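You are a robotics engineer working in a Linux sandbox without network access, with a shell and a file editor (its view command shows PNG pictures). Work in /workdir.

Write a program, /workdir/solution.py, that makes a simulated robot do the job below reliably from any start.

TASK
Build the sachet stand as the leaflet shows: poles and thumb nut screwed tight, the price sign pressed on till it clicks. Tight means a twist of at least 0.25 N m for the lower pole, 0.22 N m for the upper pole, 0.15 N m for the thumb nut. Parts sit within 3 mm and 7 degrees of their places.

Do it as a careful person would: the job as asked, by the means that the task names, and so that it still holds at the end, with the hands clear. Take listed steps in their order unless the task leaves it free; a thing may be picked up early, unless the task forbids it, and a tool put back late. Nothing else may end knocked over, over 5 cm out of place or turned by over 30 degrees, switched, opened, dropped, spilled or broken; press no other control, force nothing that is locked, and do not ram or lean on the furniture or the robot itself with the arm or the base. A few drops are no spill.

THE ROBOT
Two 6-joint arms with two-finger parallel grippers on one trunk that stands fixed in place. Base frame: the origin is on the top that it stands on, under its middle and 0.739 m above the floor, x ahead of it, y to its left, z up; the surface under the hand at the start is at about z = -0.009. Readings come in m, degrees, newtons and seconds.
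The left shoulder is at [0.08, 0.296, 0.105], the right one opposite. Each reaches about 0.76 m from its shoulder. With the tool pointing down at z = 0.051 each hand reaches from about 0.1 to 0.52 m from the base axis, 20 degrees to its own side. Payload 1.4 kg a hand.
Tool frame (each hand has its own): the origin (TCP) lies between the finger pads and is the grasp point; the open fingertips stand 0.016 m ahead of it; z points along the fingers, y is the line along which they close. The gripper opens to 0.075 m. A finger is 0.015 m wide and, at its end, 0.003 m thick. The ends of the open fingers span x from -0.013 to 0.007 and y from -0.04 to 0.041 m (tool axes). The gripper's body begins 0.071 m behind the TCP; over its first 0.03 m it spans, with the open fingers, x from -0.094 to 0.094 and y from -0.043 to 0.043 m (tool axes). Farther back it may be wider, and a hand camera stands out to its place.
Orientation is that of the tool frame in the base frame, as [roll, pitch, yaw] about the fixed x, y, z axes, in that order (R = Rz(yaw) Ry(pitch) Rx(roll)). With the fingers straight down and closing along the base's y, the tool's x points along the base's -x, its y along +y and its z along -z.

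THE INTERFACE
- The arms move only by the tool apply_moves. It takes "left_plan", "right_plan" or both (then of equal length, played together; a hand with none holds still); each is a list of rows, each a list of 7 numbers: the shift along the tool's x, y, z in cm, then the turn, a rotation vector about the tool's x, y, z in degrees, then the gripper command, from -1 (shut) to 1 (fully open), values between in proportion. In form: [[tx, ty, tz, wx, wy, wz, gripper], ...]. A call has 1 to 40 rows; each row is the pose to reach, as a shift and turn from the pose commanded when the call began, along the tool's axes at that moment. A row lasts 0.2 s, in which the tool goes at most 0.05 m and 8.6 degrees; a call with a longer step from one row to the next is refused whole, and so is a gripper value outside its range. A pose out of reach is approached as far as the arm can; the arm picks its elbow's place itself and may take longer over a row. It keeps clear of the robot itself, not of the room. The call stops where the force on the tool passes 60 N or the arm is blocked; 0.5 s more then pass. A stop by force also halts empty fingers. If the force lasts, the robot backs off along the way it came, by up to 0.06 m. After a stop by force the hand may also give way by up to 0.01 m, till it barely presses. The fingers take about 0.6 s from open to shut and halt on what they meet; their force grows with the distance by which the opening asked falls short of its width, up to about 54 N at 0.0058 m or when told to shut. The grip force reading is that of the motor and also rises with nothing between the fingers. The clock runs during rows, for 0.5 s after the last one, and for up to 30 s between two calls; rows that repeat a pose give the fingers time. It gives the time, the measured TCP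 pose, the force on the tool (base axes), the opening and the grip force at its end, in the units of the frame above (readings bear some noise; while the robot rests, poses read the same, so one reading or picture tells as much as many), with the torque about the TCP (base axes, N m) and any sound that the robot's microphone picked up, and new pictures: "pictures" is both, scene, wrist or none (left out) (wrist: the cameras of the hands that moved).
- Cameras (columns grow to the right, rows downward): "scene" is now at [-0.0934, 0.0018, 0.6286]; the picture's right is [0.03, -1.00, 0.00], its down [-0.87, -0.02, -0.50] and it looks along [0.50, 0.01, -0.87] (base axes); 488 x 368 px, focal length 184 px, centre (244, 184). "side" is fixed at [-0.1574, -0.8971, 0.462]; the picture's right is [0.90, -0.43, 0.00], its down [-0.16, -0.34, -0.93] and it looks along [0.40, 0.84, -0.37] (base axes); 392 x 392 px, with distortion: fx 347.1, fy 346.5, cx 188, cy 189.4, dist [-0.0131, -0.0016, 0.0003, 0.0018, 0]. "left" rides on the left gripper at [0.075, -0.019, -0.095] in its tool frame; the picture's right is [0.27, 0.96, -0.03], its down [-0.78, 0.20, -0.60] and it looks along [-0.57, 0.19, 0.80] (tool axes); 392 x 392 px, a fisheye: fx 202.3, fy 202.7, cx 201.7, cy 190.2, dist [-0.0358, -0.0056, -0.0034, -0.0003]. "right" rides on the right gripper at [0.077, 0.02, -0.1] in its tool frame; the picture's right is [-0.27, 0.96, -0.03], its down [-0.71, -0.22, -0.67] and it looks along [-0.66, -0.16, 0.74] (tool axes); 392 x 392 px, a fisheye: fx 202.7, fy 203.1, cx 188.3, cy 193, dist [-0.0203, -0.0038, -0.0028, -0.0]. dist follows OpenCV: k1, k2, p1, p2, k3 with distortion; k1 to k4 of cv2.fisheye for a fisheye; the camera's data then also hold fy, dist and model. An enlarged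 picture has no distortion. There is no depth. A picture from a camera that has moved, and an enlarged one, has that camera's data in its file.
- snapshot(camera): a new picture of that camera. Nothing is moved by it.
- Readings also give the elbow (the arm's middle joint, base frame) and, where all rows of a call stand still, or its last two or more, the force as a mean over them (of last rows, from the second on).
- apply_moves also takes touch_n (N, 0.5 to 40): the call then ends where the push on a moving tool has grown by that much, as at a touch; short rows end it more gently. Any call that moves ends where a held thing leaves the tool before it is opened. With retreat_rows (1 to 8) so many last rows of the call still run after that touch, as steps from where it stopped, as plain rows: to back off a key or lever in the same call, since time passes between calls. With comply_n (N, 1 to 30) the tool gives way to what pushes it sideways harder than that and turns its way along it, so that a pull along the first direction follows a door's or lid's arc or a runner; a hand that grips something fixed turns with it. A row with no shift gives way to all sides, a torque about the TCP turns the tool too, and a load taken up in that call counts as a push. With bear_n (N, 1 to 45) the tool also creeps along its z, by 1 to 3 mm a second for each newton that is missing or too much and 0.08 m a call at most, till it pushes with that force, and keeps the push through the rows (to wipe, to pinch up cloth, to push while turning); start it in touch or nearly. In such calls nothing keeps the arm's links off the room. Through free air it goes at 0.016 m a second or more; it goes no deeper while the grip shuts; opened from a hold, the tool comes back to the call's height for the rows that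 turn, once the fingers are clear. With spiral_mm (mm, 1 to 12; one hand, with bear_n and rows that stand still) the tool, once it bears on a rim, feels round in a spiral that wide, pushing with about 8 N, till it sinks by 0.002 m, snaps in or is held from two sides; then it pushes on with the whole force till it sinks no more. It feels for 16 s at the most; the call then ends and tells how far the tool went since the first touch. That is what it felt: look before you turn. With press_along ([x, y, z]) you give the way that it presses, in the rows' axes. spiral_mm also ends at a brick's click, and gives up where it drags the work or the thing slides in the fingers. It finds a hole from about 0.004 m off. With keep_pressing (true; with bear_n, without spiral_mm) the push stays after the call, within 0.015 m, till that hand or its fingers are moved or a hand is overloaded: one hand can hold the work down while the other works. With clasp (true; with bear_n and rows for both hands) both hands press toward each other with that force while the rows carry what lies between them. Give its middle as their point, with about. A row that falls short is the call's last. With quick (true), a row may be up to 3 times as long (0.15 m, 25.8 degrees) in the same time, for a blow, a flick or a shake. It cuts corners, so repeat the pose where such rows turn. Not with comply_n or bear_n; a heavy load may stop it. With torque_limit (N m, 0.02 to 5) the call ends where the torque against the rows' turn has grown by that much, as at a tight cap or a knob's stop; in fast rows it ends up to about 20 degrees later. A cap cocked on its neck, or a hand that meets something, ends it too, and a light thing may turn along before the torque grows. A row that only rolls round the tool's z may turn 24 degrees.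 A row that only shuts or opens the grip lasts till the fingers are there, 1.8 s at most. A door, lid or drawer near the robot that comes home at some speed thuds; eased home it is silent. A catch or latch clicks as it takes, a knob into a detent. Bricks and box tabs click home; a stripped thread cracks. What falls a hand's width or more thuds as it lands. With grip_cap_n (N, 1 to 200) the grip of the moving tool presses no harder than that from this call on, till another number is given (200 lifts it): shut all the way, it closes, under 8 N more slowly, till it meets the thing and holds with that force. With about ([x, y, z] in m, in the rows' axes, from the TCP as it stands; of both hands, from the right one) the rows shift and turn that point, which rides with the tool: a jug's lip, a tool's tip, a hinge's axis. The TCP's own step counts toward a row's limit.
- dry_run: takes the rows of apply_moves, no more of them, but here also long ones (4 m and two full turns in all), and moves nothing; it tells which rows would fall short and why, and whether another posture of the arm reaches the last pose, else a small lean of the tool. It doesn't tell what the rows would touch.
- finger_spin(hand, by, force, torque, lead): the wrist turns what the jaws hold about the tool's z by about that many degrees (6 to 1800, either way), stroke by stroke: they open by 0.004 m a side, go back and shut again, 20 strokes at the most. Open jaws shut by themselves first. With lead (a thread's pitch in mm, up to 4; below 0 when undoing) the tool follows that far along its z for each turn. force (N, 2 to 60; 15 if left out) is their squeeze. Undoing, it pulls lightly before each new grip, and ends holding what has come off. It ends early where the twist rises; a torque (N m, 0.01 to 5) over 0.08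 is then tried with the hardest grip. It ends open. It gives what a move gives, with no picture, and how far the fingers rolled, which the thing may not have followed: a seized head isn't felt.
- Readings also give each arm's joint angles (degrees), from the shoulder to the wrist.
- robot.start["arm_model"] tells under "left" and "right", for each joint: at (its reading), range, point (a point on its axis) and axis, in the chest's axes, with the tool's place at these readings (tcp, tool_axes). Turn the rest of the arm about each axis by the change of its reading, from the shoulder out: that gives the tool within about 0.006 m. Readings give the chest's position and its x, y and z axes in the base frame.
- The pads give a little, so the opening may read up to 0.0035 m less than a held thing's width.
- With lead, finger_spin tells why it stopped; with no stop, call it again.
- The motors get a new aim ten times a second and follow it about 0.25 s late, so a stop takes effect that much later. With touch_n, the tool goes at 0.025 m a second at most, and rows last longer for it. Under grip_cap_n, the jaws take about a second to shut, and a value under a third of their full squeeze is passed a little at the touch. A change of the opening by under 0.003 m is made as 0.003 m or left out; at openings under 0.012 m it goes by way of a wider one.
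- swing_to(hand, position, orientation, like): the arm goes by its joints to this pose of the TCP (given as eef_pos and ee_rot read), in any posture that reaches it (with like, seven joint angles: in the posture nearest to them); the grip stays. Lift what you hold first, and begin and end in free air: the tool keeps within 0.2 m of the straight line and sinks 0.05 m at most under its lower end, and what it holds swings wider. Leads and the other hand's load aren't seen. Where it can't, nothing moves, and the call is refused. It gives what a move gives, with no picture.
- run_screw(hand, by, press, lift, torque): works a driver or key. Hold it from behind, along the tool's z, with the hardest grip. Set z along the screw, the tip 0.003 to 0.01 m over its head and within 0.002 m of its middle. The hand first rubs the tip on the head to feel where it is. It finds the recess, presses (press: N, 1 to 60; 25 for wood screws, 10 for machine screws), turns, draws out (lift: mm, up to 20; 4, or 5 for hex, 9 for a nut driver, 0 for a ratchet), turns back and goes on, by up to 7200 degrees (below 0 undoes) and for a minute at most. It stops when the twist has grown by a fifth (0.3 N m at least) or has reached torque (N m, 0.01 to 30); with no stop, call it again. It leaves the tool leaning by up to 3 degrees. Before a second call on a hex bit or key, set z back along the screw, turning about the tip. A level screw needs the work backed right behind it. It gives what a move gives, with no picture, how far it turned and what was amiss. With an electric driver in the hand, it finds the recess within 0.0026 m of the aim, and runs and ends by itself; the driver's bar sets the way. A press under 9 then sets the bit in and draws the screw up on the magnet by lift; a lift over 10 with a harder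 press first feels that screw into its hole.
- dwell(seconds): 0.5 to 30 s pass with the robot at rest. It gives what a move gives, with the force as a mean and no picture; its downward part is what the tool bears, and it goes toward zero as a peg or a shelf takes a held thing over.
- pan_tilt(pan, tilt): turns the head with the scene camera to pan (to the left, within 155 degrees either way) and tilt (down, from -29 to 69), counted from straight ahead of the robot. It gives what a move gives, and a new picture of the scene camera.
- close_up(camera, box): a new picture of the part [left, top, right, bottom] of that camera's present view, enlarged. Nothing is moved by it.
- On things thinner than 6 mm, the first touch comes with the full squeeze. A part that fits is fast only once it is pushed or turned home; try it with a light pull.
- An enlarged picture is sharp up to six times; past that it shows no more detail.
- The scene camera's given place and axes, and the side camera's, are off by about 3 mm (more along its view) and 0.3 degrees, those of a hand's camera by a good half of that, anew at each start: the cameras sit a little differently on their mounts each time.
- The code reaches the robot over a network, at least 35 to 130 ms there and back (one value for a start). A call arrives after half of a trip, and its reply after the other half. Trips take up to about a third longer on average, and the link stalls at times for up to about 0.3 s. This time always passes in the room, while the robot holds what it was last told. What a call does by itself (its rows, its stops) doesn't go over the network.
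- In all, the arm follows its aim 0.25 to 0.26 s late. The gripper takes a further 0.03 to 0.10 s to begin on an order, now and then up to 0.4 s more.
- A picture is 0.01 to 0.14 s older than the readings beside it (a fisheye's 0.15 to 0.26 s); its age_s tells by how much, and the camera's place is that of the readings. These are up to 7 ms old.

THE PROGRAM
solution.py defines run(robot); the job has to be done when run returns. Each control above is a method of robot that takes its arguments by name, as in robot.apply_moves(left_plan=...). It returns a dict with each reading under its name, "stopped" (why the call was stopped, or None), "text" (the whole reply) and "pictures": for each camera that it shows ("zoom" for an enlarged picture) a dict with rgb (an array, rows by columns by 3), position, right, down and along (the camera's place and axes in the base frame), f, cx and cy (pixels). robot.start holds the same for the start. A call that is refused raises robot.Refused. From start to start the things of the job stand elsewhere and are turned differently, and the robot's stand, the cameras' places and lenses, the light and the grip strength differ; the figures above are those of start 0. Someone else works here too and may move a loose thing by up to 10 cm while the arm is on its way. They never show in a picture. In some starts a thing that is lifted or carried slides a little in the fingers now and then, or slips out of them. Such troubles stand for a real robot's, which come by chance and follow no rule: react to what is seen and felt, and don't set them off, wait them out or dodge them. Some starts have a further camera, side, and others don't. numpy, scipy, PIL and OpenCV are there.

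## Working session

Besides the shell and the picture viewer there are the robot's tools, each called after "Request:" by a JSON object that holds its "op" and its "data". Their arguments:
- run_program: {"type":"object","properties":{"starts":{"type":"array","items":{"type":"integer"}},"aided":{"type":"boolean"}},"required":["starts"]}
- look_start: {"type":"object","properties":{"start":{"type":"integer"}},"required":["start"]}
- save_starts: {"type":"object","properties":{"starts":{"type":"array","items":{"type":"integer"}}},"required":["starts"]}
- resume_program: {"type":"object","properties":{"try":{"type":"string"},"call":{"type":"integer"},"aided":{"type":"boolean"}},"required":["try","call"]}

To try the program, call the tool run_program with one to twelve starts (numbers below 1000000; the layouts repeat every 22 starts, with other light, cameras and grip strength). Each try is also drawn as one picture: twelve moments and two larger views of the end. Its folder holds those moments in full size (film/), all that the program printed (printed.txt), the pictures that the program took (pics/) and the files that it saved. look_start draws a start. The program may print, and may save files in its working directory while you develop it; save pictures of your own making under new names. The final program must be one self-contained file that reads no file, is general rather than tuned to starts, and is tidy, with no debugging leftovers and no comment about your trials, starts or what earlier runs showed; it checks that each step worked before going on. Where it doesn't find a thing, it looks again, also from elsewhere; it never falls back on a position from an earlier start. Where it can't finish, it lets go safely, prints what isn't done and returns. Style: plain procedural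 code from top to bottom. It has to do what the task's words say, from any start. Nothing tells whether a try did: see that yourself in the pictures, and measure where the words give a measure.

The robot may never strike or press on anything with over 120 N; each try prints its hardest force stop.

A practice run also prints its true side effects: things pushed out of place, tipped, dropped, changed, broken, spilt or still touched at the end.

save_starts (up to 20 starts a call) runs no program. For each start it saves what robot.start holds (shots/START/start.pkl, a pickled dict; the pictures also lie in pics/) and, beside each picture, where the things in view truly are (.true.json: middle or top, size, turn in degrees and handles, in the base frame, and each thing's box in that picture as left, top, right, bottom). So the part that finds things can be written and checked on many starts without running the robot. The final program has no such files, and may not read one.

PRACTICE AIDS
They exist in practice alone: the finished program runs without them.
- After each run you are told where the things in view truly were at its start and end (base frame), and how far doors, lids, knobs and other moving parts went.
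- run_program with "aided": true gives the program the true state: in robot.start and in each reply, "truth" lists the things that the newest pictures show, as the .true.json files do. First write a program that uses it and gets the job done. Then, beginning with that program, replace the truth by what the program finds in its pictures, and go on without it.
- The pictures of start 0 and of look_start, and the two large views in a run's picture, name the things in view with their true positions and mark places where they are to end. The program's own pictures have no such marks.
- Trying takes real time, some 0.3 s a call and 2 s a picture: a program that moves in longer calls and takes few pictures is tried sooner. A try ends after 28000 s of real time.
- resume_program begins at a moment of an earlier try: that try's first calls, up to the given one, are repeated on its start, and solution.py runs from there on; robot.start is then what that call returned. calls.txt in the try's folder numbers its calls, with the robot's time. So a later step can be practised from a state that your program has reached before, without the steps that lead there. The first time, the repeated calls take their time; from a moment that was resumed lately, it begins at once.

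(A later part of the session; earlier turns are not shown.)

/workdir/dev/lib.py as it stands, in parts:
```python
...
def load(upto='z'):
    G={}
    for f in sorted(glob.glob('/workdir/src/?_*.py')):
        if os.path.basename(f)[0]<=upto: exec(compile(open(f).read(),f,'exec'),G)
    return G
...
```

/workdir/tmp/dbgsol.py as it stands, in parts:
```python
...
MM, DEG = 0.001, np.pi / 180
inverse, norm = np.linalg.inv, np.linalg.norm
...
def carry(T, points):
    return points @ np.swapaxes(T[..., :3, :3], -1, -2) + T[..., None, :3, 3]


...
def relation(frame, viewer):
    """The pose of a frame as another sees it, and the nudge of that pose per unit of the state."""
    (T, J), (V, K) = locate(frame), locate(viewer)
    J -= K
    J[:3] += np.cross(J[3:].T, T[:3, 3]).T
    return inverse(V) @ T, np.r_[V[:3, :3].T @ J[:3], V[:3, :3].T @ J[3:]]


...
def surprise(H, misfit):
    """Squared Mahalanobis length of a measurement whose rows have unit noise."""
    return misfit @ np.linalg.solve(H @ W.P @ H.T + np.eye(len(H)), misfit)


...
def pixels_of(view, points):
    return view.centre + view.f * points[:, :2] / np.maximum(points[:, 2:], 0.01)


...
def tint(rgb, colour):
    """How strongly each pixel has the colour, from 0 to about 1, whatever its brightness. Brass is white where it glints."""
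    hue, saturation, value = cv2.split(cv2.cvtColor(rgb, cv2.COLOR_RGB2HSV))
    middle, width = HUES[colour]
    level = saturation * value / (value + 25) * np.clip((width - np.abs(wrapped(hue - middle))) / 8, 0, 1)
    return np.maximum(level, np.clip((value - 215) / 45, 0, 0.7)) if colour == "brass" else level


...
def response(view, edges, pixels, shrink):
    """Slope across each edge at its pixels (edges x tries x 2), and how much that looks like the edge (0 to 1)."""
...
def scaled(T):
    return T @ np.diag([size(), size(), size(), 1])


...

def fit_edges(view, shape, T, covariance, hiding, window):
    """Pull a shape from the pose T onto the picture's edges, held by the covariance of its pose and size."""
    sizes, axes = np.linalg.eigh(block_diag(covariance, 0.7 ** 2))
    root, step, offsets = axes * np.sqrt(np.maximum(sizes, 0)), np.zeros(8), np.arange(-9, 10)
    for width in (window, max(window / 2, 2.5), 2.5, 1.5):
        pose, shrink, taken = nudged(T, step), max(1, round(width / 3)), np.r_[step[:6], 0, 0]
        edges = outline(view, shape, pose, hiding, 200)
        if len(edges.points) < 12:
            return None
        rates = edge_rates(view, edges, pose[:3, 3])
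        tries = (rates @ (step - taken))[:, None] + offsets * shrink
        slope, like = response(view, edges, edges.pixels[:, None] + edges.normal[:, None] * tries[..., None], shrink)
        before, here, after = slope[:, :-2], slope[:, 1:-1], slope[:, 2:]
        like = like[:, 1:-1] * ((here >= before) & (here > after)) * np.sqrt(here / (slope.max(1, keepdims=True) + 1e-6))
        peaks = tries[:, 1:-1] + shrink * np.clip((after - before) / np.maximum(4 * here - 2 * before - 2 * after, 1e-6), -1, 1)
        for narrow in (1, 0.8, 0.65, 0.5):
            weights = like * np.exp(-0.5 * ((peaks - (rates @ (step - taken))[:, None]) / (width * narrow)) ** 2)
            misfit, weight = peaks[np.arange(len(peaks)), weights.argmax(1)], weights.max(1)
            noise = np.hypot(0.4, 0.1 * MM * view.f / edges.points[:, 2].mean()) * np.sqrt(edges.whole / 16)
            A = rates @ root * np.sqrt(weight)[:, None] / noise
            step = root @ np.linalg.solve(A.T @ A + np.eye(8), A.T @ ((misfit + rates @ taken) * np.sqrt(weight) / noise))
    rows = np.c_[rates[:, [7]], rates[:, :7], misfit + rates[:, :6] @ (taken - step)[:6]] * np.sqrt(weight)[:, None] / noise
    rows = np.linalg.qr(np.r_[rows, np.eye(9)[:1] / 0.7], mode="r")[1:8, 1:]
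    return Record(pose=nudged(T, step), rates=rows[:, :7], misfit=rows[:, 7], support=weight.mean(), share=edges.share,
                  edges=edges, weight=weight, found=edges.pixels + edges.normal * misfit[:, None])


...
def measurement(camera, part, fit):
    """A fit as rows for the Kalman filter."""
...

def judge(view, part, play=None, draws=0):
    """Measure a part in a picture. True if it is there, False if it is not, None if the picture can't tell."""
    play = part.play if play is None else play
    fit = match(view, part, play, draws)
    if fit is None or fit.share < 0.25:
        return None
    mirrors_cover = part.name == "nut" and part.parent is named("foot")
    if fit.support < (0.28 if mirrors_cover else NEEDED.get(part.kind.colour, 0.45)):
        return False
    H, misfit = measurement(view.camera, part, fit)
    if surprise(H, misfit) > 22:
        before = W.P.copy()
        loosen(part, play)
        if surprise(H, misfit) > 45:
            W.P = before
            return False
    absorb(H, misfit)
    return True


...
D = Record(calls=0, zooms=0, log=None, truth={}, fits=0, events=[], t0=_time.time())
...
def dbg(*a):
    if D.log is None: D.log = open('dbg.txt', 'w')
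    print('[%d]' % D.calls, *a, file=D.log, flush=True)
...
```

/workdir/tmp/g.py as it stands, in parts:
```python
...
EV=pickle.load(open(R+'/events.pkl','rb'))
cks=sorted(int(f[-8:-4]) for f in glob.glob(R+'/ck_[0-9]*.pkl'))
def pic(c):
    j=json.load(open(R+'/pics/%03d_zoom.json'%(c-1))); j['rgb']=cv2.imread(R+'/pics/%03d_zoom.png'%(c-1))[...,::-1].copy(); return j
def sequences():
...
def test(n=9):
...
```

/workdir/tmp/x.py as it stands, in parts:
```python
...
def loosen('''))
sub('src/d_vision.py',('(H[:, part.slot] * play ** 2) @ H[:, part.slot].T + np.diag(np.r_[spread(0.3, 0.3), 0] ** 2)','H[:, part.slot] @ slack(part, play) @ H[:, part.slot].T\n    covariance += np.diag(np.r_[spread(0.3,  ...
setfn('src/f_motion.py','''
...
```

```bash
cd /workdir && python3 - <<'EOF'
p='tmp/g.py'
s=open(p).read()
s=s.replace("def pic(c):\n    j=json.load(open(R+'/pics/%03d_zoom.json'%(c-1))); j['rgb']=cv2.imread(R+'/pics/%03d_zoom.png'%(c-1))","Z=sorted(int(os.path.basename(f).split('_')[0]) for f in glob.glob(R+'/pics/*_zoom.png'))\nZI={e[1]:e[10] for e in EV if e[0]=='fit'}\ndef pic(c):\n    c=Z[ZI[c]]+1\n    j=json.load(open(R+'/pics/%03d_zoom.json'%(c-1))); j['rgb']=cv2.imread(R+'/pics/%03d_zoom.png'%(c-1))")
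open(p,'w').write(s)
EOF
time python3 tmp/g.py
```

```text
624  -0.4, 0.3, 0.5| -0.4, 0.4, 0.6| -2.0, 1.8, 2.9| -2.8, 2.6, 4.0| -3.1, 2.6, 4.1| -3.4, 2.7, 4.2| -3.5, 2.6, 4.3| -3.6, 2.7, 4.4
711  -2.0, 1.3, 2.5| -2.6, 1.7, 3.2| -2.8, 1.8, 3.4| -2.9, 1.7, 3.0| -3.0, 1.7, 3.3| -3.2, 1.7, 3.5| -3.3, 1.7, 3.5| -3.4, 1.7, 3.6
843  -0.4,-0.2,-0.2| -0.3,-0.5,-0.3| -2.1, 1.8, 2.8| -2.2, 2.0, 3.0| -2.2, 1.7, 2.5| -3.0, 2.3, 3.8| -3.1, 2.3, 3.7| -3.2, 2.4, 3.9
959  -0.2,-0.1,-0.0| -2.0, 1.9, 3.0| -2.5, 2.3, 3.7| -2.6, 2.4, 3.6| -2.8, 2.4, 3.8| -2.9, 2.2, 3.5| -3.0, 2.3, 3.8| -3.3, 2.5, 4.2
1066  -0.1,-0.1,-0.0| -1.8, 1.8, 2.9| -2.5, 2.4, 3.7| -2.6, 2.3, 3.4| -2.7, 1.9, 3.1
1135  -0.2, 0.2, 0.3| -1.2, 1.0, 1.7| -1.4, 1.0, 1.6| -1.5, 1.0, 1.5| -2.1, 1.3, 2.4
1204  -0.1, 0.1, 0.2| -0.4,-0.2,-0.0| -0.7,-0.1, 0.2| -0.7,-0.1, 0.2| -1.6, 0.5, 1.3
1250   0.5,-0.1,-0.4|  0.1, 0.2,-0.1| -0.2, 0.2, 0.1| -0.5, 0.4, 0.4| -0.8, 0.1, 0.4| -1.0, 0.1, 0.5| -1.5, 0.2, 1.0
1306  -0.6, 0.2, 0.3| -0.9, 0.4, 0.7| -1.1, 0.4, 0.7| -1.5, 0.7, 1.3| -2.6, 1.4, 2.7
real	0m5.260s
user	0m9.892s
sys	0m0.288s
```

```bash
cd /workdir && cat > tmp/g2.py <<'EOF'
import sys; sys.path.insert(0,'/workdir/tmp')
import g, inspect
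from g import *
_m=S._match; keep=[]
def m(view,part,play,draws=0):
    f=_m(view,part,play,draws)
    if D.calls in (624,711,715,725,1135,1204+0) or D.calls in (1140,1144,1148):
        t=tint(cv2.GaussianBlur(view.rgb,(0,0),.9),'yellow')
        ins=[cv2.remap(t,np.float32([f.found-f.edges.normal*k]),None,1)[0] for k in (3,6)]
        sl=response(view,f.edges,f.found[:,None],1)[0][:,0]
        print(D.calls,'f',view.f)
        for nm,sel in (('flank',f.edges.normal[:,0]>.7),('left',f.edges.normal[:,0]<-.7),('ends',np.abs(f.edges.normal[:,0])<=.7)):
            if sel.any(): print('  ',nm,sel.sum(),'w',np.percentile(f.weight[sel],[25,50,75]),'slope',np.percentile(sl[sel],[25,50,75]),'in3',np.percentile(ins[0][sel],[25,50,75]),'in6',np.percentile(ins[1][sel],[25,50,75]))
    return f
S._match=m
import io,contextlib
test(5)
EOF
python3 tmp/g2.py | grep -v '|'
```

```text
624 f 830.4
   flank 18 w [0.81 0.89 0.92] slope [0.13 0.13 0.13] in3 [0.47 0.48 0.48] in6 [0.53 0.54 0.55]
   left 40 w [0.86 0.91 0.93] slope [0.14 0.15 0.15] in3 [0.64 0.65 0.66] in6 [0.68 0.7  0.71]
   ends 12 w [0.6  0.75 0.87] slope [0.12 0.15 0.15] in3 [0.6  0.65 0.66] in6 [0.68 0.69 0.7 ]
711 f 819.1
   flank 19 w [0.87 0.93 0.94] slope [0.15 0.16 0.16] in3 [0.54 0.54 0.56] in6 [0.61 0.62 0.64]
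   left 40 w [0.49 0.84 0.92] slope [0.13 0.15 0.24] in3 [0.59 0.62 0.64] in6 [0.65 0.69 0.7 ]
   ends 12 w [0.18 0.61 0.76] slope [0.15 0.16 0.17] in3 [0.61 0.67 0.68] in6 [0.69 0.72 0.72]
715 f 810.2
   flank 18 w [0.45 0.7  0.78] slope [0.09 0.1  0.1 ] in3 [0.25 0.27 0.29] in6 [0.27 0.28 0.35]
   left 19 w [0.4  0.73 0.82] slope [0.2  0.24 0.27] in3 [0.7  0.71 0.72] in6 [0.66 0.66 0.72]
   ends 12 w [0.27 0.54 0.79] slope [0.09 0.22 0.26] in3 [0.67 0.68 0.72] in6 [0.65 0.66 0.73]
725 f 786.8
   flank 18 w [0.49 0.76 0.79] slope [0.07 0.08 0.08] in3 [0.19 0.21 0.24] in6 [0.2  0.22 0.29]
   left 30 w [0.92 0.95 0.96] slope [0.19 0.2  0.25] in3 [0.71 0.72 0.72] in6 [0.62 0.64 0.66]
   ends 10 w [0.57 0.8  0.93] slope [0.18 0.18 0.19] in3 [0.68 0.68 0.71] in6 [0.64 0.65 0.68]
1135 f 829.3
   flank 19 w [0.89 0.94 0.95] slope [0.16 0.17 0.17] in3 [0.57 0.58 0.59] in6 [0.64 0.66 0.67]
   left 41 w [0.83 0.9  0.93] slope [0.15 0.16 0.16] in3 [0.68 0.69 0.69] in6 [0.73 0.74 0.74]
   ends 13 w [0.68 0.87 0.91] slope [0.14 0.17 0.18] in3 [0.6  0.69 0.71] in6 [0.69 0.74 0.75]
1140 f 828.1
   flank 19 w [0.   0.13 0.65] slope [0.09 0.1  0.11] in3 [0.24 0.26 0.28] in6 [0.25 0.27 0.41]
   left 13 w [0.49 0.84 0.93] slope [0.19 0.25 0.28] in3 [0.7  0.72 0.73] in6 [0.67 0.67 0.68]
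   ends 12 w [0.6 0.8 0.9] slope [0.12 0.19 0.2 ] in3 [0.48 0.68 0.68] in6 [0.52 0.66 0.67]
1144 f 828.1
   flank 18 w [0.3  0.54 0.77] slope [0.08 0.09 0.09] in3 [0.22 0.23 0.26] in6 [0.22 0.25 0.35]
   left 21 w [0.9  0.96 0.96] slope [0.19 0.25 0.27] in3 [0.72 0.72 0.73] in6 [0.67 0.68 0.69]
   ends 9 w [0.77 0.8  0.94] slope [0.19 0.19 0.19] in3 [0.68 0.69 0.7 ] in6 [0.66 0.67 0.68]
1204 f 819.1
   flank 20 w [0.78 0.9  0.93] slope [0.15 0.15 0.15] in3 [0.57 0.57 0.58] in6 [0.63 0.63 0.64]
   left 41 w [0.77 0.89 0.92] slope [0.15 0.17 0.17] in3 [0.69 0.71 0.72] in6 [0.74 0.74 0.75]
   ends 13 w [0.51 0.79 0.87] slope [0.15 0.18 0.18] in3 [0.58 0.69 0.7 ] in6 [0.68 0.74 0.75]
```

```bash
cd /workdir && python3 - <<'EOF'
p='src/d_vision.py'
s=open(p).read()
s=s.replace('''def fit_edges(view''','''def glaring(view, edges, misfit):
    """Which edges of a hook close by are paled by glare on its flank, and so are found too far in."""
    if edges.colour != "yellow" or edges.points[:, 2].mean() > 0.12:
        return np.zeros(len(misfit), bool)
    inside = np.float32([edges.pixels + edges.normal * (misfit[:, None] - 4)])
    return tint(cv2.remap(view.rgb, inside, None, cv2.INTER_LINEAR), "yellow")[0] < 0.42


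def fit_edges(view''')
s=s.replace('''            noise = np.hypot(0.4, 0.1 * MM * view.f / edges.points[:, 2].mean()) * np.sqrt(edges.whole / 16)
            A = rates @ root * np.sqrt(weight)[:, None] / noise
            step = root @ np.linalg.solve(A.T @ A + np.eye(8), A.T @ ((misfit + rates @ taken) * np.sqrt(weight) / noise))
    rows = np.c_[rates[:, [7]], rates[:, :7], misfit + rates[:, :6] @ (taken - step)[:6]] * np.sqrt(weight)[:, None] / noise
''','''            noise = np.hypot(0.4, 0.1 * MM * view.f / edges.points[:, 2].mean()) * np.sqrt(edges.whole / 16)
            trust = np.sqrt(weight) / noise * ~glaring(view, edges, misfit)
            A = rates @ root * trust[:, None]
            step = root @ np.linalg.solve(A.T @ A + np.eye(8), A.T @ ((misfit + rates @ taken) * trust))
    rows = np.c_[rates[:, [7]], rates[:, :7], misfit + rates[:, :6] @ (taken - step)[:6]] * trust[:, None]
''')
open(p,'w').write(s)
EOF
cat src/?_*.py dev/wrap.py dev/e4.py > tmp/dbgsol.py; python3 tmp/g.py; grep -E "^\[7[1-4]" /tmp/gl/dbg.txt
```

```text
624  -0.2, 0.2, 0.3| -2.1, 0.3, 1.6| -2.1, 0.2, 1.4| -1.2,-0.4, 0.2| -0.8,-0.7,-0.3| -0.7,-0.8,-0.4| -0.6,-0.8,-0.4| -0.8,-0.4,-0.0
711 F 0.0,-0.0,-0.0| -2.3, 1.9, 3.2| -2.8, 2.2, 3.7| -3.1, 2.3, 3.9| -3.3, 2.4, 4.1| -3.5, 2.5, 4.3| -3.6, 2.5, 4.4| -3.7, 2.5, 4.5
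843  -0.1,-0.1,-0.2|F-0.1,-0.1,-0.2| -0.2, 0.0, 0.1| -0.5, 0.5, 0.3| -0.5, 0.7, 0.8| -0.3, 0.6, 0.6|F-0.3, 0.6, 0.6|F-0.3, 0.6, 0.6
959 F 0.0,-0.0, 0.0| -0.1, 0.1, 0.2|F-0.1, 0.1, 0.2|F-0.1, 0.1, 0.2| -0.2, 0.2, 0.3| -0.3, 0.6, 0.4| -0.4, 0.7, 0.5| -0.3, 0.9, 1.0
1066  -0.1,-0.1,-0.0|F-0.1,-0.1,-0.0| -2.0, 1.9, 3.0| -2.2, 2.0, 3.0| -2.3, 2.1, 3.2
1135 F 0.0,-0.0,-0.0| -0.5, 0.3, 0.2| -0.7, 0.4, 0.5| -1.7, 1.4, 2.0| -1.8, 1.5, 2.3
1204 F-0.0,-0.0, 0.0| -0.6, 0.3, 0.3| -0.6, 0.4, 0.6| -0.7, 0.4, 0.8| -0.3, 0.2, 0.3
1250  -0.1, 0.0, 0.1| -0.4, 0.3, 0.2| -0.7, 0.5, 0.5| -1.1, 0.8, 1.0| -1.2, 1.0, 1.4| -1.5, 1.3, 1.9| -1.7, 1.4, 2.1
1306 F 0.0, 0.0,-0.0| -0.6, 0.5, 0.3| -0.8, 0.6, 0.8| -0.8, 0.7, 0.9| -0.4, 0.5, 0.7
[711] fit right hook sup 0.71 sh 0.63 sur 1 mm [-0.5 -1.7 -0.3] deg [ 0.7 -0.4 -0.5]
[715] fit right hook sup 0.45 sh 0.43 sur 1 mm [0.2 0.4 0.1] deg [-0.5  0.2  0.4]
[720] fit right hook sup 0.60 sh 0.46 sur 10 mm [1.7 5.1 1.8] deg [-5.8  1.9 -0.6]
[725] fit right hook sup 0.77 sh 0.49 sur 2 mm [0.1 0.9 0.9] deg [-1.1  0.3 -0.3]
[728] fit right hook sup 0.76 sh 0.50 sur 1 mm [0.  0.4 0.6] deg [-0.5  0.1 -0.2]
[732] fit right hook sup 0.79 sh 0.49 sur 1 mm [-0.   0.3  0.5] deg [-0.4  0.  -0.2]
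[737] fit right hook sup 0.75 sh 0.52 sur 0 mm [0.  0.3 0.4] deg [-0.4  0.1 -0.1]
[741] fit right hook sup 0.77 sh 0.52 sur 0 mm [-0.1  0.1  0.3] deg [-0.1 -0.  -0.2]
[746] fit right hook sup 0.73 sh 0.59 sur 0 mm [-0.   0.1  0.2] deg [-0.1  0.  -0. ]
```

```bash
cd /workdir && cp tmp/src_056/d_vision.py src/d_vision.py && python3 - <<'EOF'
p='src/d_vision.py'
s=open(p).read()
s=s.replace('''def judge(view''','''def dazzled(view, part, fit):
    """Whether a held hook's nub has stayed in place while glare pales its flank, which would mislead the fit."""
    if part.name != "hook" or part.parent is not view.camera.parent:
        return False
    T = relation(part, view.camera)[0]
    flank = np.r_[np.linspace((45, 0, 4), (65, 0, 4), 9), [(70, 0, 10)]] + [0, 3.75 * np.sign(inverse(T)[1, 3]), 0]
    before, now = (pixels_of(view, carry(scaled(pose), flank * MM)) for pose in (T, fit.pose))
    level = tint(cv2.remap(view.rgb, np.float32([before]), None, cv2.INTER_LINEAR), "yellow")
    dbg('GLARE', np.median(level).round(2), (norm(now[-1] - before[-1]) / view.f).round(4))
    return np.median(level) < 0.45 and norm(now[-1] - before[-1]) < 0.012 * view.f


def judge(view''')
s=s.replace('''    H, misfit = measurement(view.camera, part, fit)
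    if surprise(H, misfit) > 22:''','''    H, misfit = measurement(view.camera, part, fit)
    if dazzled(view, part, fit):
        misfit = np.zeros_like(misfit)
    if surprise(H, misfit) > 22:''')
open(p,'w').write(s)
EOF
cat src/?_*.py dev/wrap.py dev/e4.py > tmp/dbgsol.py; python3 tmp/g.py; grep GLARE /tmp/gl/dbg.txt | sed 's/GLARE //' | tr '\n' ' '; grep -n "camera = \|\.camera =" src/c_estimate.py
```

```text
624   0.0,-0.0,-0.0| -0.0, 0.0,-0.0|  0.0,-0.0, 0.0|  0.0, 0.0, 0.0| -0.0, 0.0, 0.0|  0.0,-0.0, 0.0|  0.0, 0.0,-0.0| -0.0, 0.0,-0.0
711   0.0, 0.0,-0.0| -0.0, 0.0,-0.0| -0.0, 0.0, 0.0| -0.0, 0.0, 0.0|  0.0, 0.0,-0.0| -0.0, 0.0, 0.0| -0.0, 0.0,-0.0| -0.0, 0.0, 0.0
843  -0.0, 0.0, 0.0| -0.0,-0.0,-0.0| -0.0,-0.0,-0.0| -0.0, 0.0,-0.0| -0.0,-0.0,-0.0| -0.0, 0.0, 0.0| -0.0,-0.0, 0.0| -0.0,-0.0, 0.0
959   0.0, 0.0,-0.0|  0.0,-0.0,-0.0|  0.0, 0.0,-0.0| -0.4, 0.5, 0.7| -0.4, 0.5, 0.7| -0.4, 0.5, 0.7| -0.4, 0.5, 0.7| -0.4, 0.5, 0.7
1066   0.0,-0.0,-0.0|  0.0,-0.0,-0.0|  0.0,-0.0,-0.0|  0.0,-0.0, 0.0|  0.0, 0.0,-0.0
1135   0.0,-0.0,-0.0| -0.0, 0.0,-0.0| -0.0, 0.0,-0.0| -0.0,-0.0,-0.0| -0.0, 0.0,-0.0
1204  -0.0,-0.0,-0.0|  0.0, 0.0,-0.0|  0.0,-0.0, 0.0| -0.0, 0.0,-0.0|  0.0,-0.0, 0.0
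1250   0.0, 0.0,-0.0| -0.4, 0.3, 0.6| -0.4, 0.3, 0.6| -0.4, 0.3, 0.6| -1.0, 0.6, 1.2| -1.0, 0.6, 1.2| -1.0, 0.6, 1.2
1306   0.0, 0.0,-0.0|  0.0,-0.0,-0.0|  0.0, 0.0, 0.0| -0.0, 0.0, 0.0| -0.0, 0.0, 0.0
[624] 0.52 0.0013 [627] 0.22 0.0021 [630] 0.17 0.0039 [633] 0.19 0.0019 [636] 0.18 0.0012 [639] 0.19 0.0091 [643] 0.23 0.0011 [646] 0.18 0.0013 [650] 0.23 0.0044 [711] 0.61 0.0142 [715] 0.22 0.0093 [720] 0.18 0.0102 [725] 0.17 0.0011 [728] 0.21 0.0022 [732] 0.19 0.0022 [737] 0.2 0.0016 [741] 0.23 0.0006 [746] 0.22 0.0018 [843] 0.53 0.0007 [848] 0.24 0.006 [853] 0.2 0.002 [858] 0.2 0.0094 [861] 0.22 0.0031 [870] 0.22 0.0094 [872] 0.2 0.0101 [878] 0.22 0.0039 [882] 0.22 0.0017 [959] 0.55 0.0071 [962] 0.23 0.0049 [967] 0.19 0.0108 [972] 0.18 0.0017 [975] 0.19 0.0124 [979] 0.21 0.0055 [984] 0.21 0.0044 [988] 0.2 0.0048 [993] 0.21 0.0043 [1066] 0.47 0.0024 [1069] 0.23 0.0024 [1073] 0.19 0.0016 [1077] 0.18 0.0043 [1080] 0.22 0.0096 [1089] 0.21 0.0046 [1135] 0.57 0.004 [1140] 0.21 0.0024 [1144] 0.18 0.0066 [1149] 0.16 0.0049 [1152] 0.19 0.0047 [1158] 0.21 0.0081 [1204] 0.57 0.0088 [1207] 0.23 0.002 [1212] 0.21 0.0053 [1217] 0.18 0.0051 [1220] 0.21 0.0043 [1226] 0.21 0.0052 [1250] 0.33 0.0119 [1255] 0.13 0.0045 [1260] 0.11 0.0192 [1265] 0.18 0.0083 [1268] 0.18 0.0065 [1272] 0.19 0.017 [1279] 0.22 0.0098 [1285] 0.22 0.0103 [1306] 0.39 0.0051 [1311] 0.08 0.0035 [1316] 0.14 0.0092 [1320] 0.15 0.0025 [1323] 0.15 0.0027 [1333] 0.15 0.0076 176:        arm.camera = add_frame(arm, inverse(arm.aim) @ lens_pose(pictures[name]), spread(2, 0.2), name=name)
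```

```bash
cd /workdir && sed -i 's/np.median(level) < 0.45 and norm(now\[-1\] - before\[-1\]) < 0.012 \* view.f/np.median(level) < 0.4 and norm(now[-1] - before[-1]) < 0.015 * view.f/' src/d_vision.py && cat src/?_*.py dev/wrap.py dev/e4.py > tmp/dbgsol.py && python3 tmp/g.py | awk -F'|' '{print substr($1,1,5), $NF}'; grep -n "W.scene = " -A2 src/*.py; grep -n "judge(" src/*.py; ./build.sh && python3 dev/lint.py solution.py | grep -v -E "unused local|UNDEFINED None"; diff solution.py tmp/solution_056_final.py; rm -rf tmp/src_058; cp -r src tmp/src_058; cp solution.py tmp/solution_058_final.py
```

```text
624    -0.0, 0.0,-0.0
711    -0.0, 0.0, 0.0
843    -0.0,-0.0, 0.0
959     0.0,-0.0,-0.0
1066    0.0, 0.0,-0.0
1135   -0.0, 0.0,-0.0
1204    0.0,-0.0, 0.0
1250   -1.0, 0.6, 1.2
1306   -0.0, 0.0, 0.0
src/c_estimate.py:166:    W.scene = add_frame(W.head, np.eye(4), spread((3, 3, 5), 0.3), name="scene")
src/c_estimate.py-167-    for name, side in (("left", 1), ("right", -1)):
src/c_estimate.py-168-        arm = Record(name=name, side=side, nominal=shift(0.06, 0.3 * side, 0), aim=read_pose(robot.start, name),
src/d_vision.py:252:def judge(view, part, play=None, draws=0):
src/d_vision.py:303:    return view and judge(view, part, play, draws)
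src/g_find.py:275:    part.found = any(other.parent is part for other in W.parts) or judge(view, part) is not False
src/g_find.py:332:    judge(view, part, draws=6)
2353 solution.py
unused ['run']
lines 2354 {120: 79, 130: 0, 140: 0, 150: 0}
608,618d607
< def dazzled(view, part, fit):
<     """Whether a held hook's nub has stayed in place while glare pales its flank, which would mislead the fit."""
<     if part.name != "hook" or part.parent is not view.camera.parent:
<         return False
<     T = relation(part, view.camera)[0]
<     flank = np.r_[np.linspace((45, 0, 4), (65, 0, 4), 9), [(70, 0, 10)]] + [0, 3.75 * np.sign(inverse(T)[1, 3]), 0]
<     before, now = (pixels_of(view, carry(scaled(pose), flank * MM)) for pose in (T, fit.pose))
<     level = tint(cv2.remap(view.rgb, np.float32([before]), None, cv2.INTER_LINEAR), "yellow")
<     return np.median(level) < 0.4 and norm(now[-1] - before[-1]) < 0.015 * view.f
< 
< 
629,630d617
<     if dazzled(view, part, fit):
<         misfit = np.zeros_like(misfit)
```

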